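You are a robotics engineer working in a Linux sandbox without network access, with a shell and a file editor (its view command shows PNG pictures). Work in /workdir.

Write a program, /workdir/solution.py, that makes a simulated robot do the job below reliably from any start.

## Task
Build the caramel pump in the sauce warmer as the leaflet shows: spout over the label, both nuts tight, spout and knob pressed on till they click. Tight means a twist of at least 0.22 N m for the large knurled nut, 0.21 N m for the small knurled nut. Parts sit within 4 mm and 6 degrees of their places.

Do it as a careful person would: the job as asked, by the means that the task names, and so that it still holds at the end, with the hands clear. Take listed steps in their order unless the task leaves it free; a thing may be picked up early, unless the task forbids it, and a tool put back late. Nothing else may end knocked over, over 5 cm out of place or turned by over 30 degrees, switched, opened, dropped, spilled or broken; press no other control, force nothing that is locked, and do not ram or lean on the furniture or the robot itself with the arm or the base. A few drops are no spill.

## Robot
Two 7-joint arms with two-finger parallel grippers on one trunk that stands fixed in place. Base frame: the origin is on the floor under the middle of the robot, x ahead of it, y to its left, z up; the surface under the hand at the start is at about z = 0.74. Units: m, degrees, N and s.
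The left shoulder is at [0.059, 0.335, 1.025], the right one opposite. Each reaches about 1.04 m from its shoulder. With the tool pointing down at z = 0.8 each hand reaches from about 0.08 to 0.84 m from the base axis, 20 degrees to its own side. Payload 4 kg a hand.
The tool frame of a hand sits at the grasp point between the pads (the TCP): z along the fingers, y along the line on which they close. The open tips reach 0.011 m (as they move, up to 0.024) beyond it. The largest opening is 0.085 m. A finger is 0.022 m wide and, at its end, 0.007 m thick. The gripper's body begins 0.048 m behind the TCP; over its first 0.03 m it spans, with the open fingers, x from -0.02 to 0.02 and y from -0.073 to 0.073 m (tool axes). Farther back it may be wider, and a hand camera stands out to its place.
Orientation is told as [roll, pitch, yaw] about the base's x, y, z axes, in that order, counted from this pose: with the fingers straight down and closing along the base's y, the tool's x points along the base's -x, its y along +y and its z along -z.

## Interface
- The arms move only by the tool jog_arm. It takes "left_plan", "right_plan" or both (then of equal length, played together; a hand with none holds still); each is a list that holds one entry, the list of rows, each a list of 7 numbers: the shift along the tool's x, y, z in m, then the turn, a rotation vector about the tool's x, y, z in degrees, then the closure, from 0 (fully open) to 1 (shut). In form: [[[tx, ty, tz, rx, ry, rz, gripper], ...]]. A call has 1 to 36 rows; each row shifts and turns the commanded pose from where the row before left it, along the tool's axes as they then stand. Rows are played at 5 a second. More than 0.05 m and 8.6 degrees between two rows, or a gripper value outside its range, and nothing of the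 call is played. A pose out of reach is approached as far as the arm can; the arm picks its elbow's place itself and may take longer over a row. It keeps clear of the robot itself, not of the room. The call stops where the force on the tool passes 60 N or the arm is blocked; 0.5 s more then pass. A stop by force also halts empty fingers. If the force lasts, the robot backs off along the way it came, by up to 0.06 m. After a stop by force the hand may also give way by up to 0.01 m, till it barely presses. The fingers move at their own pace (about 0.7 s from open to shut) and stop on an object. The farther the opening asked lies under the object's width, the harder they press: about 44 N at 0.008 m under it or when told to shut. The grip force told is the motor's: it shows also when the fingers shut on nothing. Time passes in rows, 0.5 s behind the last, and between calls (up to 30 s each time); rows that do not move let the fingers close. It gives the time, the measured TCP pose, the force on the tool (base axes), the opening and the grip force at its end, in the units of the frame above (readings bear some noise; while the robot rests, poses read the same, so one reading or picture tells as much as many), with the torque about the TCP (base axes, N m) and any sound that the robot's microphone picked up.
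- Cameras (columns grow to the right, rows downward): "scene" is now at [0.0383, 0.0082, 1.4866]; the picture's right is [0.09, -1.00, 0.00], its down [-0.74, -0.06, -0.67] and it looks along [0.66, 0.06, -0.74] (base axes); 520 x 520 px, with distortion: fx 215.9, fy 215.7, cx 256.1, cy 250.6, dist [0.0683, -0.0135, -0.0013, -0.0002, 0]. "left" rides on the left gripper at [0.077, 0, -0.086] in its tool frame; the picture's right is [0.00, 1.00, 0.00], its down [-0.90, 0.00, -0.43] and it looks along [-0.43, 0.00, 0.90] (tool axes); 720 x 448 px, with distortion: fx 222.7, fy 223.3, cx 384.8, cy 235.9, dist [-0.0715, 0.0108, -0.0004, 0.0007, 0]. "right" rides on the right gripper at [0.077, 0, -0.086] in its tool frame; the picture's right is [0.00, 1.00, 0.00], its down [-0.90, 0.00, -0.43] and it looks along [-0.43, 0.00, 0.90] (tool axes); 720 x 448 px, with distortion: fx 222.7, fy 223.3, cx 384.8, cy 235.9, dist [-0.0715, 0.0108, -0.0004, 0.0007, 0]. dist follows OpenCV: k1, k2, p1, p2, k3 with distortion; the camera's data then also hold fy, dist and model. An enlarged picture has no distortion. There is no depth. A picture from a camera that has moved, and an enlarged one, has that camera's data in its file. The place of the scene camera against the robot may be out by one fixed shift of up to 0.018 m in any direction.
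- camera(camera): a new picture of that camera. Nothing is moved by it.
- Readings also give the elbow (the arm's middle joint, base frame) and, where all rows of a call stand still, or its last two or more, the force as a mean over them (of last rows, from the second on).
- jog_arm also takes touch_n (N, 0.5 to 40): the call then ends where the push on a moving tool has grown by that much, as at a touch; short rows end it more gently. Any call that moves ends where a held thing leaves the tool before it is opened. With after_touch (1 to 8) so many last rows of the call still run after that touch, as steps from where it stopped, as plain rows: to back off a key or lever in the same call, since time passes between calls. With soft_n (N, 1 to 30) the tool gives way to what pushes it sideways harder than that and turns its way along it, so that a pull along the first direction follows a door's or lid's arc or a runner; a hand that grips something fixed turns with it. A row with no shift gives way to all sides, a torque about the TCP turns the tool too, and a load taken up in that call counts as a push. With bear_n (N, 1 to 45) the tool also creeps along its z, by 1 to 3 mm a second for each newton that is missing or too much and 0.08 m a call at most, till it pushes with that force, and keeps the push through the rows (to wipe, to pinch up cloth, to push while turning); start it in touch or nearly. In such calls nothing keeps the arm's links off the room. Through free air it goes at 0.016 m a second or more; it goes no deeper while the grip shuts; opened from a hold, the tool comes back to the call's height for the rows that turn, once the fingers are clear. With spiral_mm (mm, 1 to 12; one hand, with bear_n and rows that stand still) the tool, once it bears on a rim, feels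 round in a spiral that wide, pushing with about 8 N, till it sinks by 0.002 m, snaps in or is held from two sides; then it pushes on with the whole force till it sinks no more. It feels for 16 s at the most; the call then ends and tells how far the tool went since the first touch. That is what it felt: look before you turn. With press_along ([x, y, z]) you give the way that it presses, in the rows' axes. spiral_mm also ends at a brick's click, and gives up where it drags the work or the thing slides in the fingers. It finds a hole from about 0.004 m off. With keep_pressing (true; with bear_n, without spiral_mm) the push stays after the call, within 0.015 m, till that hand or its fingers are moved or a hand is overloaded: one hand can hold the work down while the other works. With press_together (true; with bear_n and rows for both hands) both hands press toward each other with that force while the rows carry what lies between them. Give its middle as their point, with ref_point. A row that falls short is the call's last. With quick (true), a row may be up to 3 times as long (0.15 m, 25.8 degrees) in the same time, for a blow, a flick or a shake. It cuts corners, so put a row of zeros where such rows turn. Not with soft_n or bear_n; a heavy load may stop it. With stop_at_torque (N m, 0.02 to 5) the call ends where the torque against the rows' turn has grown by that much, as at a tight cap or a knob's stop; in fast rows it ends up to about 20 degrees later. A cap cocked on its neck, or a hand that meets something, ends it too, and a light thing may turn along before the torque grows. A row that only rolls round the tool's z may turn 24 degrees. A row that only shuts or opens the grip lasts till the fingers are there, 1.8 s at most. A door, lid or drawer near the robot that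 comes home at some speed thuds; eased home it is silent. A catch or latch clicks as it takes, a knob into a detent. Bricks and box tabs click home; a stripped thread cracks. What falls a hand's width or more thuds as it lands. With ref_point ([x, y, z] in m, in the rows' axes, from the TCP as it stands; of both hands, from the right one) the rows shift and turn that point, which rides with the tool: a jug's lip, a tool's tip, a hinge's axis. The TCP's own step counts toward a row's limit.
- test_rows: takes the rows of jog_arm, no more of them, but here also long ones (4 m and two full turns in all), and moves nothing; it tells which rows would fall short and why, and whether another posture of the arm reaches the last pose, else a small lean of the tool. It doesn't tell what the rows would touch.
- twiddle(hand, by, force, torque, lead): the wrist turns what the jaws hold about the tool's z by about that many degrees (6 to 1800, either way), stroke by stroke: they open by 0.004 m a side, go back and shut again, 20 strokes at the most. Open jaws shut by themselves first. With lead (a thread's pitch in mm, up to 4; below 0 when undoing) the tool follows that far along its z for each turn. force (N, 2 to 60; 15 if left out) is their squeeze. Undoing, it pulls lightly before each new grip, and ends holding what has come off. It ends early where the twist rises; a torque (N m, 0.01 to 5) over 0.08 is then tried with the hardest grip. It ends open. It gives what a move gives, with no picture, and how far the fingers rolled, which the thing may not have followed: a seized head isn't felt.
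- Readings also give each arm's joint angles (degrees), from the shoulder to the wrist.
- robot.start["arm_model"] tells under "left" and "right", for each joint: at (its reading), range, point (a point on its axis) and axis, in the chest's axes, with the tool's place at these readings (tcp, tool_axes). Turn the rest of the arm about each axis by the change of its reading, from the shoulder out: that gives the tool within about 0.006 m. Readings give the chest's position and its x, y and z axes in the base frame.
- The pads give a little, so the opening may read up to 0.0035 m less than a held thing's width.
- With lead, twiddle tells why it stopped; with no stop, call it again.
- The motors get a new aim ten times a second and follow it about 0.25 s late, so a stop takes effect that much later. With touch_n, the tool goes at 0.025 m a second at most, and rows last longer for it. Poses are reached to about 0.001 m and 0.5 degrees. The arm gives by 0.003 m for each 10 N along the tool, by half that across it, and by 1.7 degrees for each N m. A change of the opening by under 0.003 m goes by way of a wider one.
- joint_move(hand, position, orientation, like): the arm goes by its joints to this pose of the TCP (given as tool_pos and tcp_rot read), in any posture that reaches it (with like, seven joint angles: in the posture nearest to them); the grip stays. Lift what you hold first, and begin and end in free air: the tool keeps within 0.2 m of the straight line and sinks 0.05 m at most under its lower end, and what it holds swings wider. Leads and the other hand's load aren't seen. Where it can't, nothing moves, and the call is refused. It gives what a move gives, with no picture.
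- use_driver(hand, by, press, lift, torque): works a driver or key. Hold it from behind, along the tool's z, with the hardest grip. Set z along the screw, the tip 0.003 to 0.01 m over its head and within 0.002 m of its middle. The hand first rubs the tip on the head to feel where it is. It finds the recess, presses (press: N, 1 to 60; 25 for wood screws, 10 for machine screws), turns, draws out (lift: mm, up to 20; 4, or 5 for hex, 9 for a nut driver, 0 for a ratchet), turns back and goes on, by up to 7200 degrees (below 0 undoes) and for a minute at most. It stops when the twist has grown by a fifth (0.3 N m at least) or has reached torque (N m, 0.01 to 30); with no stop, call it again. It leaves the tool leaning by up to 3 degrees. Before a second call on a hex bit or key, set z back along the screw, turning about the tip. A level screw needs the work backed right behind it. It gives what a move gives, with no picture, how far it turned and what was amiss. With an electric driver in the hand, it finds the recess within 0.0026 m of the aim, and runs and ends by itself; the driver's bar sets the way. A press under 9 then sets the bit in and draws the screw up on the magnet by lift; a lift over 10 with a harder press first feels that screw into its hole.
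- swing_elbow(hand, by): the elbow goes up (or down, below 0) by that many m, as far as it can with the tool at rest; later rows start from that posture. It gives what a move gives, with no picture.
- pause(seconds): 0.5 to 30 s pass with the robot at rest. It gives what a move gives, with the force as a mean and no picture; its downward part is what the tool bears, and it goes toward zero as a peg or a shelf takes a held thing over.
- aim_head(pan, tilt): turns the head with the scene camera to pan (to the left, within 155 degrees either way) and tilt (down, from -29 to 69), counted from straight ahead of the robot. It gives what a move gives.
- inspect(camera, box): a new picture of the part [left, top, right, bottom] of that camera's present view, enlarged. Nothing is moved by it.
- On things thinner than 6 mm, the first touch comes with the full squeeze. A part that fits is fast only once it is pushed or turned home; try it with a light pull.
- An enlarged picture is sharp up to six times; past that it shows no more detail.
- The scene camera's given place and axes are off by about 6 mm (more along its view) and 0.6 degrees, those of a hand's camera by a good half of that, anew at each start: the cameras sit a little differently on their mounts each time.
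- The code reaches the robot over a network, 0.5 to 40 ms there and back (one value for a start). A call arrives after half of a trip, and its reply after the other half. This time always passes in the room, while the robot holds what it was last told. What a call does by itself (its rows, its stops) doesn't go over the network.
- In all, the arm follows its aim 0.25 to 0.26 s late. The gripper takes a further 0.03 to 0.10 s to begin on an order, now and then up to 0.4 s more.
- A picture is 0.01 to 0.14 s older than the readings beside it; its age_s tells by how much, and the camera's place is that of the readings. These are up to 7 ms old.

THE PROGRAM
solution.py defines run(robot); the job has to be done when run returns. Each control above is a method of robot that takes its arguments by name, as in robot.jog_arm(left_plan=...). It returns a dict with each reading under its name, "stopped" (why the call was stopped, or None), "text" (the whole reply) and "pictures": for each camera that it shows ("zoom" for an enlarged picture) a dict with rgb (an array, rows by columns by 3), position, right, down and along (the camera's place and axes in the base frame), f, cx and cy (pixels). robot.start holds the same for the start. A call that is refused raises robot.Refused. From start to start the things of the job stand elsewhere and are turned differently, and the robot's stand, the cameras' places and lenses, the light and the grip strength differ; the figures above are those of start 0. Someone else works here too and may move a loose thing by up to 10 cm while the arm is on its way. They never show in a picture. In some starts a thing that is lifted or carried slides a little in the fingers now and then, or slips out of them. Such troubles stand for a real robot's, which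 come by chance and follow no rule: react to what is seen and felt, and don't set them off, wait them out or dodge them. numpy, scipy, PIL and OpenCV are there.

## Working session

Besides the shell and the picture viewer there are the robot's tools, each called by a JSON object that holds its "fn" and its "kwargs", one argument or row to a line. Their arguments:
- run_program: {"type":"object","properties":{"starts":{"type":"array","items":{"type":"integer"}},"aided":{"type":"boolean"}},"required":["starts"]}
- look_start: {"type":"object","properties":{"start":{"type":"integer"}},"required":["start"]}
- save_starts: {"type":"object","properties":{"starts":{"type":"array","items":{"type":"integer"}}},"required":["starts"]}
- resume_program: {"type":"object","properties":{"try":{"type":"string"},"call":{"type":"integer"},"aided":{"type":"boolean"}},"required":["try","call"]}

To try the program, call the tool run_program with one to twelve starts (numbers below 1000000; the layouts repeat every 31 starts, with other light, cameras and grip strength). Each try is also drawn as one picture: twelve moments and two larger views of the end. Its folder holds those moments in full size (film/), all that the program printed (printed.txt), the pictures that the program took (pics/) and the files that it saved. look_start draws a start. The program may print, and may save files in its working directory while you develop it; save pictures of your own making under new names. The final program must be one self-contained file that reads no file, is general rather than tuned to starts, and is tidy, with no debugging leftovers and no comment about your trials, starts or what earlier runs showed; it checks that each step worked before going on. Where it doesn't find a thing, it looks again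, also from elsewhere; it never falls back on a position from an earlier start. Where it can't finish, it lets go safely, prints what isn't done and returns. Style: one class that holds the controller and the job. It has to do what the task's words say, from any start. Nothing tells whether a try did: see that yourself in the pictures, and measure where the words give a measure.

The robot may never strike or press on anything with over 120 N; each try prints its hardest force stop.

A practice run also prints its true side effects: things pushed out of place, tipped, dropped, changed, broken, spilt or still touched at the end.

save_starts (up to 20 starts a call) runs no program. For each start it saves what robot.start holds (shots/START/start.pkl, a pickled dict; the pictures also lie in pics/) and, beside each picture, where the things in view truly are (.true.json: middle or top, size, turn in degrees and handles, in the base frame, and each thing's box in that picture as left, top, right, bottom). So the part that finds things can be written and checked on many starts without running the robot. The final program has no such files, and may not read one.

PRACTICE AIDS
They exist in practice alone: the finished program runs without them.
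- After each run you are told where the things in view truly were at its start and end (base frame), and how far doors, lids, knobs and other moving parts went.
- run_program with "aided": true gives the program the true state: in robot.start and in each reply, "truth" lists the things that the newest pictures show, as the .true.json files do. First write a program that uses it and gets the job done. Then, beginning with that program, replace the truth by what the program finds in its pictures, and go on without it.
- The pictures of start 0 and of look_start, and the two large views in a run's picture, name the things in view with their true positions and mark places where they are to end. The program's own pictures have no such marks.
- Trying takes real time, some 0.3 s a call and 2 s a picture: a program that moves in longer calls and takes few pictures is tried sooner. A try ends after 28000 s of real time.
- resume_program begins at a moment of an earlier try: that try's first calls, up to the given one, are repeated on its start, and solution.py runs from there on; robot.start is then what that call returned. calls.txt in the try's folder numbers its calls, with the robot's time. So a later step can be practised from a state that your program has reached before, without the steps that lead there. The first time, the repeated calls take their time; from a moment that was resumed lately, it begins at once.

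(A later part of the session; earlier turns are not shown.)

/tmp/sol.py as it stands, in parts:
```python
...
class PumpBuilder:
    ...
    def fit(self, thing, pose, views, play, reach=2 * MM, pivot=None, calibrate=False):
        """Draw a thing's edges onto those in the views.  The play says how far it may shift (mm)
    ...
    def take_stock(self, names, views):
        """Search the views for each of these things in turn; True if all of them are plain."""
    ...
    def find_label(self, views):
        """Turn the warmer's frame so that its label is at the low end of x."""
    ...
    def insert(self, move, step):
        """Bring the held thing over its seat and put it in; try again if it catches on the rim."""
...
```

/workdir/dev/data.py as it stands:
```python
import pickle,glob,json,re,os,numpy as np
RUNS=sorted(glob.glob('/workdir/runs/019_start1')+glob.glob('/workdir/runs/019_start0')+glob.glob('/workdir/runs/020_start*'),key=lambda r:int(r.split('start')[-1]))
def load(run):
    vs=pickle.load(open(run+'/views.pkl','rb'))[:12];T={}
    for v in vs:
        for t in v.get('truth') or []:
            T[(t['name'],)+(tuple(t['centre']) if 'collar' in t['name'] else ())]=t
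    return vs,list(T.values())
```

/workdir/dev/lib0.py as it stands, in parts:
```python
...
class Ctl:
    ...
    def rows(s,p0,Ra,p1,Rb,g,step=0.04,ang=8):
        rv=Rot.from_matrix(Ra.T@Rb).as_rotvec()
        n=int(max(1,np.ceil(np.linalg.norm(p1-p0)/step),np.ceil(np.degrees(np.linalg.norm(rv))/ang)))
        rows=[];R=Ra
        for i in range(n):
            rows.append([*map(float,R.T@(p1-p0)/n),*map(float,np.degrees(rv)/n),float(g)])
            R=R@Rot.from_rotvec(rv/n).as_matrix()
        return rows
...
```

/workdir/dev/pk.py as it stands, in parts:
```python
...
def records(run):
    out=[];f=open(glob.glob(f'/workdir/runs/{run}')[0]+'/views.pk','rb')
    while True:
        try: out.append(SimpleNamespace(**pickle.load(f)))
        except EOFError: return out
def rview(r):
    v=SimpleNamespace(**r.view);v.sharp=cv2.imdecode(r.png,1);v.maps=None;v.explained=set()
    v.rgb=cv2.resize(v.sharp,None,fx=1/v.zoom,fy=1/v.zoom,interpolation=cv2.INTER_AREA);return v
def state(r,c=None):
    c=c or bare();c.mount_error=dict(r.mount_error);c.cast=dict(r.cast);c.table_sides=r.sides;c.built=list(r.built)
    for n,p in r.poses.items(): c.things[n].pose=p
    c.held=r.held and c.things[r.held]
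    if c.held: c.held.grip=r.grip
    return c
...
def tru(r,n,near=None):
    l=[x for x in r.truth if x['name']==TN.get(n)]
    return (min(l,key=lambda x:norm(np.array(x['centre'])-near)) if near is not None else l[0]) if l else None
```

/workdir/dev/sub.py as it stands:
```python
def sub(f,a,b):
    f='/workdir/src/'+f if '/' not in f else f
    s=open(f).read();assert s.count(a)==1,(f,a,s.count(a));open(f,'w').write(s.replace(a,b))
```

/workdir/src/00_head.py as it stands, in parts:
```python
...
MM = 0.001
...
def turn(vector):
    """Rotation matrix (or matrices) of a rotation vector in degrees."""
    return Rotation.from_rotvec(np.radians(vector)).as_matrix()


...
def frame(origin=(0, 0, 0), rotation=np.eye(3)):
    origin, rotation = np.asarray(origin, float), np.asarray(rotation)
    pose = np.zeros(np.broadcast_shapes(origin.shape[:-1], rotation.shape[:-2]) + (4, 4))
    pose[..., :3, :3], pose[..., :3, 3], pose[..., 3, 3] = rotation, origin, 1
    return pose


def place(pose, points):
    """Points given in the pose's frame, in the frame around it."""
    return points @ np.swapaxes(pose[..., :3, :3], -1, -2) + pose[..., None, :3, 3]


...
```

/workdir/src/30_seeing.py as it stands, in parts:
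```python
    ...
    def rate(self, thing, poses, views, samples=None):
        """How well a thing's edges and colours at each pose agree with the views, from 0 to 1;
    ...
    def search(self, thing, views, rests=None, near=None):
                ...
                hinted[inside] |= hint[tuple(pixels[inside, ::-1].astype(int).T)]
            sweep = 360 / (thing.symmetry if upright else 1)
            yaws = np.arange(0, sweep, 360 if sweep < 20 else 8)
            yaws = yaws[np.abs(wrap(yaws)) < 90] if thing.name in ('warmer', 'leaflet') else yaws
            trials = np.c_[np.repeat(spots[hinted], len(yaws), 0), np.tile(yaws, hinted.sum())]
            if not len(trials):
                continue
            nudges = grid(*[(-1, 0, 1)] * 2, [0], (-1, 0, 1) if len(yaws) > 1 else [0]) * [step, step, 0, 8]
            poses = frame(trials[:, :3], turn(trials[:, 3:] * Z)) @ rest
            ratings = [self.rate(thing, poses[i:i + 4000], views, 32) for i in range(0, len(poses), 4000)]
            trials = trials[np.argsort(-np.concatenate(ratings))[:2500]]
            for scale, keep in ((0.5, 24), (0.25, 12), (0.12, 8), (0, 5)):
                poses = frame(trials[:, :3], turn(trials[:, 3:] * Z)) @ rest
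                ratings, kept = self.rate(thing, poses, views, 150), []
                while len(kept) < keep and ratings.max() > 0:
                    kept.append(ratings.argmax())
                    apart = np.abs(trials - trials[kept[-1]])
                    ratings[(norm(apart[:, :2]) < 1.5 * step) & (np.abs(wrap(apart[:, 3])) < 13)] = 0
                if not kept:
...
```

```bash
cd /workdir; cat src/70_job.py; cat dev/log.py dev/mk.sh dev/reg.py
```

```text
    # ----------------------------------------------------------------------------- the job

    def rod_tip(self):
        return place(self.things['plunger'].pose, 88 * MM * Z[None])[0]

    def threshold(self, step):
        """The height that a part has to clear on its way to its seat."""
        return self.rod_tip()[2] if step.part in OVER_THE_ROD else step.entry

    def seat(self, step):
        """The pose in which a part is to end."""
        base = self.things[step.base].pose
        if step.base == 'plunger':
            origin = self.rod_tip()
        else:
            origin = place(base, np.array([[step.offset, 0, step.entry - base[2, 3]]]))[0]
        lengthwise = (base if step.base in ('well', 'body') else self.things['warmer'].pose)[:3, 0]
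        lengthwise = lengthwise * np.sign(dot(lengthwise, self.things['warmer'].pose[:3, 0]))
        return frame([*origin[:2], step.seat], turn(np.degrees(np.arctan2(lengthwise[1], lengthwise[0])) * Z))

    def clear(self, support):
        """Take away whatever loose part lies on or in a thing."""
        for thing in self.others(support):
            if not thing.sites or thing.name in self.built or support.pose is None:
                continue
            foot = place(thing.pose, thing.centre[None])[0] * [1, 1, 0]
            rest = [name for name in self.things if name != support.name]
            over = -self.clearance(self.height_map(0, rest), foot[None]) > TABLE + MM
            if over and place(thing.pose, thing.points)[:, 2].min() > TABLE + 0.005:
                if not any(self.bring(thing) for _ in range(10)):
                    raise RuntimeError(f'the {thing.name} could not be taken off the {support.name}')

    def review(self, step, height):
        """Look at the pump from above and from the side; True if the step's part is that high."""
        thing, seat = self.things[step.part], self.seat(step)
        seat[2, 3] = height
        thing.pose = seat
        target = place(seat, thing.points)
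        target[:, 2] = np.maximum(target[:, 2], TABLE + 0.08)
        views = sum((self.look_either(target, 0.17 + 0.3 * thing.size, *side, margin=0.06)
                     for side in ((0, 0), (40, 55))), [])
        if not views:
            raise RuntimeError('no hand gets a view of the pump')
        for view in views:
            self.maps(view)[CHANNELS.index('table')] = 200
        for name in {later.base for later in STEPS[STEPS.index(step) + 1:]} & {*self.built} - {step.part}:
            base, sway = self.things[name], 1.5 if name == 'plunger' else 0.1
            base.pose = self.fit(base, base.pose, views, (1, 1, 0.1, sway, sway, 0.7), 2.5 * MM, np.zeros(3))
        if thing.name in GLINTS:
            return self.shows_in_tube(step, views[0])
        poses = np.array([self.fit(thing, shifted(seat, rise * MM * Z), views, (1.2, 1.2, 0.1, 0.1, 0.1, 2))
                          for rise in (0, 6, 10, 14)])
        felt_home = step.pressed or step.part == 'plunger'
        ratings = self.rate(thing, poses, views) * [2 if felt_home else 1.1, 1, 1, 1]
        thing.pose = poses[ratings.argmax()]
        return ratings.argmax() == 0 and ratings[0] > 0.2

    def shows_in_tube(self, step, view):
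        """Whether a part deep in a tube shows from above, by its glint against the tube's wall."""
        radius, bore, contrast = GLINTS[step.part]
        seat, top = self.seat(step), self.things[step.part].points[:, 2].max()
        around = (turn(np.arange(0, 360, 15)[:, None] * Z) @ X)[:, None]

        def brightest(radii, height):
            points = place(seat, around * np.array(radii)[:, None] * MM + height * Z)
            return self.brightness(view, points).max(1)

        wall = brightest([bore], (step.entry - step.seat + top) / 2)
        return np.percentile(brightest(radius + spread(-2, 2, 0.5), top), 75) > contrast * np.median(wall)

    def tighten(self, step):
        """Screw a nut down until the twist is reached."""
        nut = self.things[step.part]
        choices, seat = self.choices(nut), self.seat(step)

        def upright(tools):
            axes = turn(swing(tools[..., :3, 2], -Z)) @ tools[..., :3, :3]
            return frame(seat[:3, 3] + (fingertip(nut.sites[0].width) + 2 * MM) * Z, axes)

        stop = self.stop(nut, choices, seat, 0, upright)
        self.check_room(stop, choices, self.room_maps(nut))
        costs = stop.costs + choices.costs + np.array([0.7 * (hand != self.active) for hand in HANDS])[:, None, None]
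        if np.isinf(costs.min()):
            raise RuntimeError(f'no hand reaches the {nut.name} from above')
        side, which, index = np.unravel_index(costs.argmin(), costs.shape)
        hand, grasp, tool = HANDS[side], choices.grasps[index], stop.tools[which, index]
        self.opening[hand] = grasp.site.opening
        if not self.travel(hand, backed(tool, grasp.approach)):
            self.failed_grasps.append((hand, tool))
            return False
        tight = False
        if self.follow(hand, [backed(tool, 0.004)], step=0.005, touch_n=6) and self.settle(hand, upright(tool)):
            roll = self.readings[f'{hand}_joint angles'][6]
            for _ in range(4):
                tight = 'rose to the torque' in str(self.call(
                    'twiddle', hand=hand, by=1800, lead=NUT_PITCH, torque=NUT_TORQUE)['stopped'])
                self.aim[hand] = self.pose(hand)
                if tight:
                    break
                self.settle(hand, frame(upright(tool)[:3, 3] - 3 * MM * Z, self.aim[hand][:3, :3]), 2 * MM)
            rolled = SIDE[hand] * (self.readings[f'{hand}_joint angles'][6] - roll)
            self.follow(hand, [upright(tool) @ frame(rotation=turn(angle * Z)) for angle in spread(rolled, 0, 8)])
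        self.follow(hand, [backed(tool, 0.004), backed(tool, grasp.approach)], step=0.008)
        return tight and self.review(step, NUT_TIGHT)

    def install(self, step):
        thing = self.things[step.part]
        self.clear(thing)
        for _ in range(16):
            if self.bring(thing, step):
                if self.review(step, step.seat):
                    break
                print(f'The {thing.name} does not sit in its place.')
        else:
            raise RuntimeError(f'the {thing.name} would not go into its place')
        self.built.append(thing.name)
        self.failed_grasps = []

    def build(self):
        undone = [step.part for step in STEPS]
        try:
            self.survey()
            self.clear(self.things['warmer'])
            for step in STEPS:
                self.install(step)
                if 'nut' in step.part and not any(self.tighten(step) for _ in range(3)):
                    raise RuntimeError(f'the {step.part} did not come tight')
                undone.remove(step.part)
            print('The pump is built.')
        except (RuntimeError, self.robot.Refused) as trouble:
            print(f'Stopped, as {trouble}. Not done: {", ".join(undone)}.')
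        if self.active:
            self.park(self.active)


def run(robot):
    PumpBuilder(robot).build()


# ======================================================================= development wrapper
import sys,pickle,time,traceback,os
np.set_printoptions(suppress=True,precision=1,linewidth=200)
TN={'well':'sauce well','body':'pump body','large ball':'large valve ball','small ball':'small valve ball','spring':'pump spring','plunger':'pump plunger','cover':'pump cover','first collar':'portion collar','second collar':'portion collar','large nut':'large knurled nut','small nut':'small knurled nut','spout':'pump spout','knob':'brown pump knob','drying board':'drying board','leaflet':'leaflet'}
CFG={}
class Done(Exception): pass
class Dev(PumpBuilder):
    peeked=None;n=0;truth=();nv=0;depth=0
    def say(s,*a): print(f'{s.n} {s.readings["time_s"]:.0f}s',*a)
    def call(s,control,**k):
        s.n+=1
        if s.readings['time_s']>CFG.get('limit',1400): raise Done
        r=super().call(control,**k)
        if r.get('truth'): s.truth=r['truth']
        if control!='inspect' and (r.get('stopped') or r.get('heard') or any('reach' in x for x in r)):
            s.say('  !',control,{a:b for a,b in k.items() if 'plan' not in a and a!='press_along'},str(r.get('stopped'))[:90],r.get('heard') or '',[x for x in r if 'reach' in x] or '',sys._getframe(2).f_code.co_name)
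        s.trace.write(repr((s.n,control,sys._getframe(2).f_code.co_name,{a:b for a,b in k.items() if 'plan' not in a},{a:b for a,b in r.items() if a in('time_s','stopped','heard') or s.active and a.startswith(s.active)}))+'\n')
        return r
    def err(s,t,pose=None):
        pose=t.pose if pose is None else pose
        l=[x for x in s.truth if x['name']==TN.get(t.name)]
        if pose is None or not l: return '-'
        c=place(pose,t.centre[None])[0];x=min(l,key=lambda x:norm(c-x['centre']))
        o=f"err{(c-x['centre'])*1e3} tilt {between(pose[:3,2],Z):.1f}/{x['tilt']}"
        if t.name in('well','body','cover'): o+=f" yaw{(np.degrees(np.arctan2(pose[1,0],pose[0,0]))-x['yaw'])%180-90:.1f}"
        return o
    def snap(s,hand,points,margin=0.03):
        v=super().snap(hand,points,margin);s.nv+=1
        tag=[];f=sys._getframe(1)
        while f and len(tag)<5: tag.append(f.f_code.co_name);f=f.f_back
        d={k:x for k,x in vars(v).items() if k not in('rgb','maps','sharp')}
        pickle.dump(dict(n=s.n,tag=tag,view=d,png=cv2.imencode('.png',v.sharp)[1],poses={n:t.pose for n,t in s.things.items()},held=s.held and s.held.name,grip=s.held and s.held.grip,
            tool=s.pose(hand),mount_error=dict(s.mount_error),cast=dict(s.cast),truth=s.truth,built=list(s.built),points=points.mean(0),sides=s.table_sides),s.dump);s.dump.flush()
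        return v
    def take_stock(s,names,views):
        ok=super().take_stock(names,views)
        if len(names)>2 or not ok: s.say('stock',' '.join(f"{n[0]+n[-3:]}:{100*s.things[n].rating:.0f}" for n in names))
        return ok
    def calibrate(s,views):
        out=super().calibrate(views);w=s.things['warmer'].pose
        s.say('calib',w[:3,3]*1e3,angles(w[:3,:3]),*[f"{e[:3,3]*1e3}{angles(e[:3,:3])*10}" for e in s.mount_error.values()]);return out
    def study(s,t,pose):
        ok=super().study(t,pose)
        s.say('study',t.name,bool(ok),*((f'{ok.rating:.2f} v{len(ok.views)} moved {norm(place(ok.pose-pose,t.centre[None])[0])*1e3:.0f}',s.err(t,ok.pose)) if ok else (pose[:3,3]*1e3,s.err(t,pose))));return ok
    def plan(s,t,goal=None,rise=0.):
        t0=time.process_time();m=super().plan(t,goal,rise)
        if m is None: s.say('plan',t.name,None);return None
        a,b=t.pose@m.take,m.end@m.leave
        s.say('plan',t.name,m.hand,'final' if m.final else 'relay',m.end[:3,3]*1e3,f'tilt {between(a[:3,2],-Z):.0f}>{between(b[:3,2],-Z):.0f} pad',m.grasp.site.centre*1e3,f'{time.process_time()-t0:.0f}s');return m
    def plan_drag(s,t):
        h,o,p=super().plan_drag(t);tool=p[0];way=(p[-1]-p[0])[:3,3];s.say('drag',t.name,h,tool[:3,3]*1e3,f'tilt {between(tool[:3,2],-Z):.0f}',way*1e3);return h,o,p
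    def compare_balls(s):
        a=s.things['large ball'].pose;super().compare_balls();s.say('balls swapped',norm((a-s.things['large ball'].pose)[:3,3])>.01,*[s.err(s.things[b]) for b in BALLS])
    def pick(s,t,m):
        ok=super().pick(t,m);s.say('pick',t.name,ok,f'gap {s.gap(m.hand)*1e3:.1f}','');return ok
    def insert(s,m,step):
        s.m=m;return super().insert(m,step)
    def lower(s,hand,step,pose):
        if CFG.get('peek',1) and s.peeked is not s.held.grip:
            t=s.held;s.peeked=t.grip;s.snap(hand,place(s.pose(hand)@t.grip,t.points));s.say('inhand',s.err(t,s.pose(hand)@t.grip))
        ok=super().lower(hand,step,pose);s.say('lower',step.part,ok,f'h-seat {(s.held_height(hand)-step.seat)*1e3:.1f}' if s.held else 'lost',s.readings[hand+'_wrist_force']);return ok
    def rate(s,*a):
        s.last_ratings=super().rate(*a);return s.last_ratings
    def set_down(s,m,pose):
        ok=super().set_down(m,pose);s.say('set_down',ok);return ok
    def review(s,step,h):
        s.last_ratings=0*Z;ok=super().review(step,h);t=s.things[step.part]
        s.say('review',t.name,ok,(s.last_ratings[:6]*100).round(),s.err(t),*[f'|{n} {s.err(s.things[n])}' for n in('body','plunger') if n in s.built]);return ok
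    def travel(s,hand,goal):
        ok=super().travel(hand,goal)
        if not ok: s.say('  travel failed',sys._getframe(1).f_code.co_name,hand,goal[:3,3]*1e3,s.joints(hand,goal)[0].round(),s.readings[hand+'_joint angles'])
        return ok
    def survey(s):
        if 'resume' not in CFG: return super().survey()
        d=pickle.load(open(CFG['resume'],'rb'))
        for n,x in d.pop('things').items(): vars(s.things[n]).update(x)
        vars(s).update(d);s.skip=list(s.built)
    skip=()
    def install(s,step):
        if step.part in s.skip: return
        d={k:v for k,v in vars(s).items() if k in('aim','opening','lens','mount_error','cast','table_sides','built','active','n')}
        d['things']={n:{k:getattr(t,k) for k in('pose','last_seen','leads','enough','may_lie')} for n,t in s.things.items()}
        pickle.dump(d,open(f'state_{s.n}.pkl','wb'));s.say('=====',step.part,f'cpu {time.process_time()-s.t0:.0f}')
        if step.part==CFG.get('until'): raise Done
        if step.part=='small ball' and CFG.get('peek',1):
            for st in STEPS[2:4]:
                p=place(s.seat(st),s.things[st.part].points);p[:,2]=TABLE+.08;s.look_either(p,.175,margin=.06)
        super().install(step)
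    def tighten(s,step):
        if step.part in s.skip: return True
        ok=super().tighten(step);s.say('tighten',ok);return ok
def run(robot):
    out=sys.stdout;sys.stdout=open('log.txt','w',buffering=1)
    c=globals()["Dev"](robot);c.dump=open('views.pk','wb');c.trace=open('trace.txt','w',buffering=1);c.t0=time.process_time()
    try: c.build()
    except Done: pass
    except Exception: traceback.print_exc(file=sys.stdout)
    c.say('end',f'cpu {time.process_time()-c.t0:.0f}',c.nv,'pics');sys.stdout=out
    print(open('log.txt').read()[-200:])
#!/bin/bash
# usage: mk.sh "CFG=dict(...)" [extra.py]
cd /workdir; cat src/*.py dev/log.py $2 > solution.py; echo "$1" >> solution.py; python3 -c "import ast;ast.parse(open('solution.py').read())"
"""survey regression on saved overviews: reg.py PATTERN [part of n]"""
from pk import *
runs=sorted(glob.glob('/workdir/runs/'+sys.argv[1]))
if len(sys.argv)>2: runs=runs[int(sys.argv[2])::int(sys.argv[3])]
for run in runs:
    R=records(run.split('/')[-1]);ov=[r for r in R if 'overview' in r.tag][:12];r=[r for r in R if 'study' in r.tag][0];c=state(r);V=[rview(x) for x in ov]
    T=[x for q in ov for x in q.truth];names=[n for n in c.things if n!='warmer'];c.take_stock(names,V);o=[]
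    for n in names:
        t=c.things[n];e=err(t,t.pose,T) if t.pose is not None else [99]
        o.append(f"{n[0]+n[-3:]}:{100*t.rating:.0f}"+('' if e is None or norm(np.array(e))<(6 if t.size<.2 else 30) else f'!{norm(np.array(e)):.0f}'))
    print(run[-11:],*o,flush=True)
```

```bash
cd /workdir; cat dev/pk.py; ls runs/032_start220; cat runs/032_start220/log.txt; tail -3 runs/032_start220/calls.txt; dmesg 2>/dev/null | tail -5; cat /sys/fs/cgroup/memory.events 2>/dev/null; cat /sys/fs/cgroup/memory.peak /sys/fs/cgroup/memory.max 2>/dev/null; df -h /workdir /tmp; du -sh runs
```

```text
import sys,time,numpy as np,cv2
sys.path.insert(0,'/workdir/dev')
from data import *
src=''.join(open(f).read() for f in sorted(glob.glob('/workdir/src/*.py')))
open('/tmp/sol.py','w').write(src);exec(compile(src,'/tmp/sol.py','exec'),globals())
np.set_printoptions(suppress=True,precision=2,linewidth=200)
def bare():
    c=PumpBuilder.__new__(PumpBuilder);c.mount_error={h:np.eye(4) for h in HANDS};c.cast={};c.held=None
    c.things={t.name:t for t in catalogue()};return c
def mkview(c,v):
    T=v['tool'];h=v['hand']
    if isinstance(T,dict): T=frame(*T[h])
    c.pose=lambda h:T;c.gap=lambda h:v.get('gap',v.get('opening'))
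    return c.view(h,v,v.get("distance",0.43))
def survey_views(c,run):
    vs,T=load(run);views=[mkview(c,v) for v in vs]
    for h in HANDS: c.balance(h,[v for v in views if v.hand==h])
    c.find_table(views)
    if os.path.exists(run+'/mount.pkl'): c.mount_error=pickle.load(open(run+'/mount.pkl','rb'))
    return views,T
def draw(c,view,things=None,scale=1):
    im=cv2.resize(view.rgb[:,:,::-1],None,fx=scale,fy=scale,interpolation=cv2.INTER_CUBIC)
    for t in things or c.things.values():
        if t.pose is None: continue
        P,_=c.visible_edges(t,t.pose,view)
        for u in (c.project(view,P)[0]+.5)*scale-.5: cv2.circle(im,tuple(int(round(x*8)) for x in u),6,(0,0,255),-1,cv2.LINE_AA,3)
    return im
def mont(ims,cols,f='/workdir/v/m.png',sc=1):
    ims=[cv2.resize(i,None,fx=sc,fy=sc,interpolation=cv2.INTER_AREA) for i in ims]
    while len(ims)%cols: ims.append(0*ims[0])
    cv2.imwrite(f,np.vstack([np.hstack(ims[i:i+cols]) for i in range(0,len(ims),cols)]))
TN={'well':'sauce well','body':'pump body','large ball':'large valve ball','small ball':'small valve ball','spring':'pump spring','plunger':'pump plunger','cover':'pump cover','first collar':'portion collar','second collar':'portion collar','large nut':'large knurled nut','small nut':'small knurled nut','spout':'pump spout','knob':'brown pump knob','drying board':'drying board','leaflet':'leaflet'}
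def centre(t,pose): return place(pose,((t.points.min(0)+t.points.max(0))/2)[None])[0]
def err(t,pose,T):
    l=[x for x in T if x['name']==TN.get(t.name)]
    if not l: return None
    return min((centre(t,pose)-x['centre'] for x in l),key=norm)*1e3

def rows_for(c,t,view,reach):
    cam=c.camera(view);P,sh=outline(t,place(np.linalg.inv(t.pose),cam[None,:3,3]));L=P[0];P=place(t.pose,L);Tn=t.edges[:,3:6]@t.pose[:3,:3].T
    sh=sh[0]&c.unhidden(t,view,P)&(norm(np.cross(Tn,unit(P-cam[:3,3])))>.25);idx=np.flatnonzero(sh)
    if len(idx)<4: return None
    P,Tn=P[sh],Tn[sh];px=c.project(view,P)[0];n=unit(c.project(view,P+1e-4*Tn)[0]-px)[:,::-1]*[1,-1]
    rays=(P-cam[:3,3])@cam[:3,:3];d=rays[:,2];w=max(2.5,reach*view.focal/d.mean());off,st=c.edge_offsets(view,px,n,w)
    pull=np.c_[n*view.focal,-dot(n,px-view.centre)]/d[:,None]
    return SimpleNamespace(idx=idx,L=L[sh],P=P,off=off,w=st/(1+(2.5*off/w)**2),pull=pull,rays=rays,push=pull@cam[:3,:3].T,sc=view.focal/d.mean())

def records(run):
    out=[];f=open(glob.glob(f'/workdir/runs/{run}')[0]+'/views.pk','rb')
    while True:
        try: out.append(SimpleNamespace(**pickle.load(f)))
        except EOFError: return out
def rview(r):
    v=SimpleNamespace(**r.view);v.sharp=cv2.imdecode(r.png,1);v.maps=None;v.explained=set()
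    v.rgb=cv2.resize(v.sharp,None,fx=1/v.zoom,fy=1/v.zoom,interpolation=cv2.INTER_AREA);return v
def state(r,c=None):
    c=c or bare();c.mount_error=dict(r.mount_error);c.cast=dict(r.cast);c.table_sides=r.sides;c.built=list(r.built)
    for n,p in r.poses.items(): c.things[n].pose=p
    c.held=r.held and c.things[r.held]
    if c.held: c.held.grip=r.grip
    return c
def sharp(c,view,things=(),crop=None,half=150,scale=1):
    im=cv2.resize(view.sharp[:,:,::-1],None,fx=scale,fy=scale,interpolation=cv2.INTER_CUBIC);k=view.zoom*scale
    for t in things:
        if t.pose is None: continue
        for u in (c.project(view,c.visible_edges(t,t.pose,view)[0])[0]+.5)*k-.5: cv2.circle(im,tuple(int(round(x*8)) for x in u),6,(0,0,255),-1,cv2.LINE_AA,3)
    if crop is None: return cv2.resize(im,(720,450)) if scale==1 and im.shape[:2]!=(450,720) else im
    u,w=np.clip((c.project(view,np.array(crop)[None])[0][0]+.5)*k,0,np.array(im.shape[1::-1])).astype(int)
    return cv2.copyMakeBorder(im,half,half,half,half,0)[w:w+2*half,u:u+2*half]
def tru(r,n,near=None):
    l=[x for x in r.truth if x['name']==TN.get(n)]
    return (min(l,key=lambda x:norm(np.array(x['centre'])-near)) if near is not None else l[0]) if l else None
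calls.txt
film
film.png
log.txt
pics
printed.txt
solution.py
trace.txt
views.pk
48 122s calib [610.1  -9.1 739.5] [-0.  -0.   0.3] [-4.9  1.4 -1.2][ 2.3 -2.3 -3.8] [ 6.6  2.  -2.8][ 2.9 -3.9 -7.8]
46 118.2 s inspect
47 122.5 s jog_arm
48 122.5 s inspect
Filesystem      Size  Used Avail Use% Mounted on
/dev/vda        252G   11G   71G  13% /
/dev/vda        252G   11G   71G  13% /
8.7G	runs
```

```bash
cd /workdir; ls -la --time-style=full-iso runs/032_start220 runs/032_start225 | head -40; cat > dev/y1.py <<'E'
from pk import *
import resource
R=records(sys.argv[1]);ov=[r for r in R if 'overview' in r.tag][:12];cl=[r for r in R if 'calibrate' in r.tag]
c=state(cl[-1]);V=[rview(x) for x in ov];C=[rview(x) for x in cl]
rss=lambda:resource.getrusage(0).ru_maxrss//1024
print(len(V),len(C),rss())
w=c.things['warmer'];own=[v for v in C+V if v.hand=='left']
for reach in (8*MM,3*MM,1.5*MM): w.pose=c.fit(w,w.pose,own,(0.2, 0.2, 0.1, 0.05, 0.05, 0.1),reach,calibrate=True)
print(c.mount_error['left'][:3,3]*1e3)
c.find_label(V+C)
for v in V: v.maps,v.explained=None,set()
S=c.search
def search(t,views,rests=None,near=None):
    t0=time.time();o=S(t,views,rests,near);print(t.name,len(rests),f'{time.time()-t0:.1f}s',rss(),'MB',o and round(o[0].rating,2),flush=True);return o
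c.search=search
c.take_stock([n for n in c.things if n!='warmer'],V)
E
cd dev; OMP_NUM_THREADS=1 timeout 500 python3 y1.py 032_start220
```

```text
runs/032_start220:
total 8688
drwxr-xr-x   4 agent agent    4096 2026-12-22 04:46:00.947946988 +0000 .
drwxr-xr-x 146 agent agent    4096 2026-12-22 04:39:57.575946988 +0000 ..
-rw-r--r--   1 agent agent     870 1970-01-01 00:00:00.000000000 +0000 calls.txt
drwxr-xr-x   2 agent agent    4096 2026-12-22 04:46:00.175946988 +0000 film
-rw-r--r--   1 agent agent 1017674 1970-01-01 00:00:00.000000000 +0000 film.png
-rw-r--r--   1 agent agent     117 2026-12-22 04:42:20.867946988 +0000 log.txt
drwxr-xr-x   2 agent agent    4096 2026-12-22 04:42:14.923946988 +0000 pics
-rw-r--r--   1 agent agent       0 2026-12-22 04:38:35.243894507 +0000 printed.txt
-rw-r--r--   1 agent agent  107874 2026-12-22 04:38:34.375384287 +0000 solution.py
-rw-r--r--   1 agent agent   14142 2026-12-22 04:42:15.007946988 +0000 trace.txt
-rw-r--r--   1 agent agent 7721865 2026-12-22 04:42:15.091946988 +0000 views.pk

runs/032_start225:
total 48628
drwxr-xr-x   4 agent agent     4096 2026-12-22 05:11:34.495946988 +0000 .
drwxr-xr-x 146 agent agent     4096 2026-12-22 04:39:57.575946988 +0000 ..
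-rw-r--r--   1 agent agent    10076 1970-01-01 00:00:00.000000000 +0000 calls.txt
drwxr-xr-x   2 agent agent     4096 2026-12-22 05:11:34.211946988 +0000 film
-rw-r--r--   1 agent agent  1012018 1970-01-01 00:00:00.000000000 +0000 film.png
-rw-r--r--   1 agent agent     9309 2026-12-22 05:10:41.151946988 +0000 log.txt
drwxr-xr-x   2 agent agent    12288 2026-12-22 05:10:26.515510563 +0000 pics
-rw-r--r--   1 agent agent      201 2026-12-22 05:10:41.151946988 +0000 printed.txt
-rw-r--r--   1 agent agent   107874 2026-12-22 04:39:11.770272421 +0000 solution.py
-rw-r--r--   1 agent agent  1952439 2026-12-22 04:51:18.583946988 +0000 state_136.pkl
-rw-r--r--   1 agent agent  1951578 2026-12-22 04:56:33.456332140 +0000 state_231.pkl
-rw-r--r--   1 agent agent  1951581 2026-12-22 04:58:20.771946988 +0000 state_272.pkl
-rw-r--r--   1 agent agent  1952277 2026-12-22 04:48:43.871946988 +0000 state_76.pkl
-rw-r--r--   1 agent agent   194340 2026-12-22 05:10:41.147946988 +0000 trace.txt
-rw-r--r--   1 agent agent 40594066 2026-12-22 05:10:26.551946988 +0000 views.pk
12 8 127
[-4.92  1.39 -1.17]
leaflet 1 5.2s 292 MB 0.82
drying board 1 2.3s 292 MB 0.79
well 1 2.9s 292 MB 0.91
cover 1 3.1s 292 MB 0.84
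body 1 6.1s 297 MB 0.85
knob 1 1.7s 297 MB 0.77
first collar 1 1.5s 297 MB 0.74
second collar 1 1.7s 297 MB 0.71
spout 2 3.4s 297 MB 0.42
plunger 2 2.7s 297 MB 0.87
large nut 1 2.1s 300 MB 0.69
small nut 1 1.4s 300 MB 0.45
small nut 3 37.1s 647 MB 0.46
spring 2 4.4s 647 MB 0.39
large ball 1 1.5s 647 MB 0.39
small ball 1 1.5s 647 MB 0.36
```

```bash
cd /workdir; cat dev/sub.py; python3 - <<'E'
import sys;sys.path.insert(0,'dev')
from sub import sub
sub('30_seeing.py','''            poses = frame(trials[:, :3], turn(trials[:, 3:] * Z)) @ rest
            ratings = [self.rate(thing, poses[i:i + 4000], views, 32) for i in range(0, len(poses), 4000)]
''','''            ratings = [self.rate(thing, spun(part) @ rest, views, 32)
                       for part in np.array_split(trials, len(trials) // 4000 + 1)]
''')
sub('30_seeing.py','''                poses = frame(trials[:, :3], turn(trials[:, 3:] * Z)) @ rest
''','''                poses = spun(trials) @ rest
''')
sub('00_head.py','''def place(pose, points):''','''def spun(rows):
    """Level poses from rows of x, y, z and a turn about the vertical."""
    return frame(rows[:, :3], turn(rows[:, 3:] * Z))


def place(pose, points):''')
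E
cd dev; OMP_NUM_THREADS=1 timeout 500 python3 y1.py 032_start220 | tail -6; head -60 ../runs/032_start225/log.txt | cut -c1-190; cat x4.py x5.py
```

```text
def sub(f,a,b):
    f='/workdir/src/'+f if '/' not in f else f
    s=open(f).read();assert s.count(a)==1,(f,a,s.count(a));open(f,'w').write(s.replace(a,b))
large nut 1 2.4s 300 MB 0.69
small nut 1 1.7s 300 MB 0.45
small nut 3 33.4s 373 MB 0.46
spring 2 4.6s 373 MB 0.39
large ball 1 1.2s 373 MB 0.39
small ball 1 1.4s 373 MB 0.36
46 115s calib [659.9 -10.5 739.7] [-0.1 -0.   0.1] [-0.   2.5 -1.8][ 4.1 -3.3  2.5] [  1.9   1.6 -11.4][ 0.1 -2.1 -5.4]
46 115s stock llet:94 dard:87 well:88 cver:84 body:91 knob:83 flar:89 slar:86 sout:36 pger:82 lnut:88 snut:78 sing:39 lall:51 sall:62
51 162s study spout True 0.54 v2 moved 2 err[-2.2 -1.  -0.3] tilt 77.9/80
55 174s study spring True 0.47 v2 moved 1 err[-0.5 -1.2 -0.4] tilt 88.3/90
57 179s study large ball True 0.71 v1 moved 1 err[ 0.7 -1.7 -0. ] tilt 0.0/0
59 182s study small ball True 0.70 v1 moved 1 err[ 1.3 -0.1  0.5] tilt 0.0/0
59 182s balls swapped False err[-1.3 -2.  -0. ] tilt 0.0/0 err[ 1.3 -0.   0.5] tilt 0.0/0
62 195s study well True 0.83 v1 moved 1 err[ 0.2 -0.9 -0. ] tilt 0.1/0 yaw0.2
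62 195s LAY well 1
62 195s plan well left final [764.2 119.7 768. ] tilt 30>60 pad [63.9  0.  86. ] 4s
71 215s pick well True gap 2.6 
74 225s   ! jog_arm {'touch_n': 3} stopped in row 6 (left hand): the force on the tool changed by as much as was asked; the c   follow
76 228s set_down True
76 228s LAID
76 228s ===== well cpu 77
80 237s study well True 0.76 v1 moved 4 err[-5.6 -2.9 -0.3] tilt 89.9/90 yaw0.3
80 237s plan well left relay [740. 160. 740.] tilt 60>30 pad [63.9  0.  86. ] 1s
The fingers did not close on the well.
90 254s pick well False gap 10.2 
92 259s study well True 0.88 v1 moved 13 err[-1.8 -1.  -0.3] tilt 89.6/90 yaw0.3
92 259s plan well left relay [740. 160. 740.] tilt 60>30 pad [63.9  0.  86. ] 1s
104 279s pick well True gap 2.8 
107 289s   ! jog_arm {'touch_n': 3} stopped in row 7 (left hand): the force on the tool changed by as much as was asked; the c   follow
109 291s set_down True
111 296s study well True 0.85 v1 moved 1 err[-0.2 -0.6 -0. ] tilt 0.0/0 yaw0.3
111 296s plan well left final [659.9 -10.4 752. ] tilt 10>10 pad [ 0.  0. 84.] 0s
120 308s pick well True gap 55.6 
130 325s lower well True h-seat 0.1 [-0.7, 0.9, 3.7]
136 334s review well True [92. 71. 48. 37.] err[-0.2 -0.1 -0.2] tilt 0.0/0 yaw0.4
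136 334s ===== body cpu 92
138 339s study body True 0.91 v1 moved 0 err[ 0.2 -0.7  0.5] tilt 0.1/0 yaw-0.1
138 339s plan body left final [659.8 -11.1 756. ] tilt 15>15 pad [ 28.   0. 104.] 1s
149 354s pick body True gap 31.2 
152 357s FORCED DROP body [480.9 133.9 817.7] gap 0
The body slipped out of the fingers.
154 361s   ! jog_arm {} None thud, thud, thud, thud  follow
159 373s study body True 0.81 v2 moved 1 err[-0.6 -1.2 -0.9] tilt 93.4/93 yaw-0.3
159 373s plan body None
The body cannot be taken where it lies.
159 373s drag body left [489.8  70.  804. ] tilt 0 [ 0. 40.  0.]
162 386s   ! jog_arm {'touch_n': 2} stopped in row 7 (left hand): the force on the tool changed by as much as was asked; the c   follow
171 404s study body True 0.81 v2 moved 24 err[-0.9 -1.3 -0.8] tilt 93.0/93 yaw-0.3
171 404s plan body right relay [436.  185.  764.6] tilt 27>27 pad [28.  0. 55.] 1s
185 435s pick body True gap 30.9 
189 447s   ! jog_arm {'touch_n': 3} stopped in row 6 (right hand): the force on the tool changed by as much as was asked; the    follow
191 450s set_down True
196 466s study body True 0.76 v1 moved 1 err[-0.8 -0.8 -0.7] tilt 93.3/93 yaw0.5
196 466s plan body left relay [436. 190. 740.] tilt 48>45 pad [ 28.   0. 104.] 1s
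203 480s pick body True gap 30.9 
206 486s   ! jog_arm {'touch_n': 3} stopped in row 6 (left hand): the force on the tool changed by as much as was asked; the c   follow
208 489s set_down True
212 498s study body True 0.82 v1 moved 35 err[-0.2 -1.   0.5] tilt 0.0/0 yaw0.3
212 498s plan body right final [659.8 -11.1 756. ] tilt 15>15 pad [ 28.   0. 104.] 0s
220 516s pick body True gap 31.3 
225 531s lower body True h-seat -0.2 [-0.6, -0.7, 3.3]
231 541s review body True [78. 59. 51. 48.] err[ 0.3 -1.2  0.5] tilt 0.0/0 yaw0.2
231 541s ===== small ball cpu 120
233 546s study small ball True 0.70 v1 moved 0 err[ 1.3 -0.4  0.5] tilt 0.0/0
233 546s plan small ball right final [624.3 -11.3 869. ] tilt 0>0 pad [0.  0.  6.5] 4s
245 566s pick small ball True gap 12.7 

# forced drops, to practise the recovery
class Dev(Dev):
    gone=None
    def follow(s,hand,poses,step=0.04,still=0,**o):
        if s.gone is None: s.gone={};s.rng=np.random.default_rng(int(s.readings['left_tool_pos'][0]*1e5+s.robot.start['right_tool_pos'][1]*-1e6))
        t=s.held
        if t and sys._getframe(1).f_code.co_name=='travel' and len(poses)>6 and t.name not in s.gone:
            s.gone[t.name]=1
            P=np.array(poses[:-1]);c=place(P@t.grip,t.centre[None])[:,0];w=s.things['warmer'].pose
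            far=distance_to(moved(s.things['warmer'].solids,w),c*[1,1,0]+[0,0,TABLE+.03])>.035+.5*t.size
            ok=[i for i in range(1,min(len(P),17)) if far[i] and c[i,2]>TABLE+.03]
            if ok and s.rng.random()<CFG.get('drop',{}).get(t.name,CFG.get('p',.45)):
                i=ok[s.rng.integers(len(ok))];keep=s.opening[hand]
                super().follow(hand,poses[:i],step);s.held=None
                s.opening[hand]=min(.085,s.gap(hand)+.005);super().follow(hand,poses[i:i+2],step,2)
                s.set_fingers(hand,keep);s.held=t;s.say('FORCED DROP',t.name,c[i]*1e3,f'gap {s.gap(hand)*1e3:.0f}')
                s.check_hold(hand)
                s.say('still held');return False
        return super().follow(hand,poses,step,still,**o)

# lay parts on their sides or heads first, to practise the recovery
class Dev(Dev):
    def install(s,step):
        global STOOD_FIRST
        t=s.things[step.part];rng=np.random.default_rng(int(-1e6*s.robot.start['right_tool_pos'][1])+s.n)
        if rng.random()<CFG['lay'].get(t.name,0):
            s.clear(t);s.locate(t);k=1+rng.integers(len(t.rests)-1);k=CFG.get('rest',{}).get(t.name,k);keep=STOOD_FIRST;STOOD_FIRST=();s.say('LAY',t.name,k)
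            spot=s.free_spots(t)[rng.choice([0,0,2,3])];goal=frame([*spot,TABLE],turn(rng.uniform(0,360)*Z))@t.rests[k]
            for _ in range(3):
                m=s.plan(t,goal,.05)
                try:
                    if m is None or s.carry(t,m,None) and m.final: break
                except InterruptedError as e: print(e)
                s.locate(t)
            STOOD_FIRST=keep;s.say('LAID');s.failed_grasps=[]
            if t.pose is not None: t.last_seen=place(t.pose,t.centre[None])[0]
            t.pose,t.dropped,t.may_lie=None,True,True
        super().install(step)
```

```bash
cd /workdir/dev; cat > y2.py <<'E'
from pk import *
R=records('032_start225')
last=None
for r in R:
    x=tru(r,'large ball');b=tru(r,'body')
    k=x and tuple(np.round(x['centre'],3))
    if k!=last or 140<r.n<175: print(r.n,r.tag[:3],k,b and np.round(b['centre'],3))
    last=k
    if r.n>280:break
E
python3 y2.py | head -40
```

```text
6 ['overview', 'survey', 'survey'] (np.float64(0.479), np.float64(0.06), np.float64(0.749)) [0.46 0.14 0.8 ]
155 ['look', 'look_either', 'clues'] (np.float64(0.156), np.float64(-0.39), np.float64(0.01)) [0.51 0.1  0.76]
157 ['look', 'look_either', 'study'] (np.float64(0.156), np.float64(-0.39), np.float64(0.009)) [0.51 0.1  0.76]
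159 ['look', 'look_either', 'study'] (np.float64(0.156), np.float64(-0.39), np.float64(0.009)) [0.51 0.1  0.76]
167 ['look', 'look_either', 'study'] (np.float64(0.156), np.float64(-0.39), np.float64(0.009)) [0.51 0.1  0.76]
169 ['look', 'look_either', 'study'] (np.float64(0.156), np.float64(-0.39), np.float64(0.009)) [0.51 0.1  0.76]
171 ['look', 'look_either', 'study'] (np.float64(0.156), np.float64(-0.39), np.float64(0.009)) [0.51 0.1  0.76]
```

```bash
cd /workdir; cp -r src dev/src_before_wrap; python3 -c "import pycodestyle" 2>&1; python3 -c "import pyflakes" 2>&1; python3 --version; awk 'length>100{print FILENAME":"FNR": "length}' src/*.py | cut -d: -f1 | uniq -c
```

```text
Traceback (most recent call last):
  File "<string>", line 1, in <module>
    import pycodestyle
ModuleNotFoundError: No module named 'pycodestyle'
Traceback (most recent call last):
  File "<string>", line 1, in <module>
    import pyflakes
ModuleNotFoundError: No module named 'pyflakes'
Python 3.13.15
      1 src/00_head.py
     21 src/10_models.py
      2 src/20_motion.py
     30 src/30_seeing.py
     14 src/40_finding.py
     24 src/50_planning.py
      8 src/60_handling.py
     10 src/70_job.py
```

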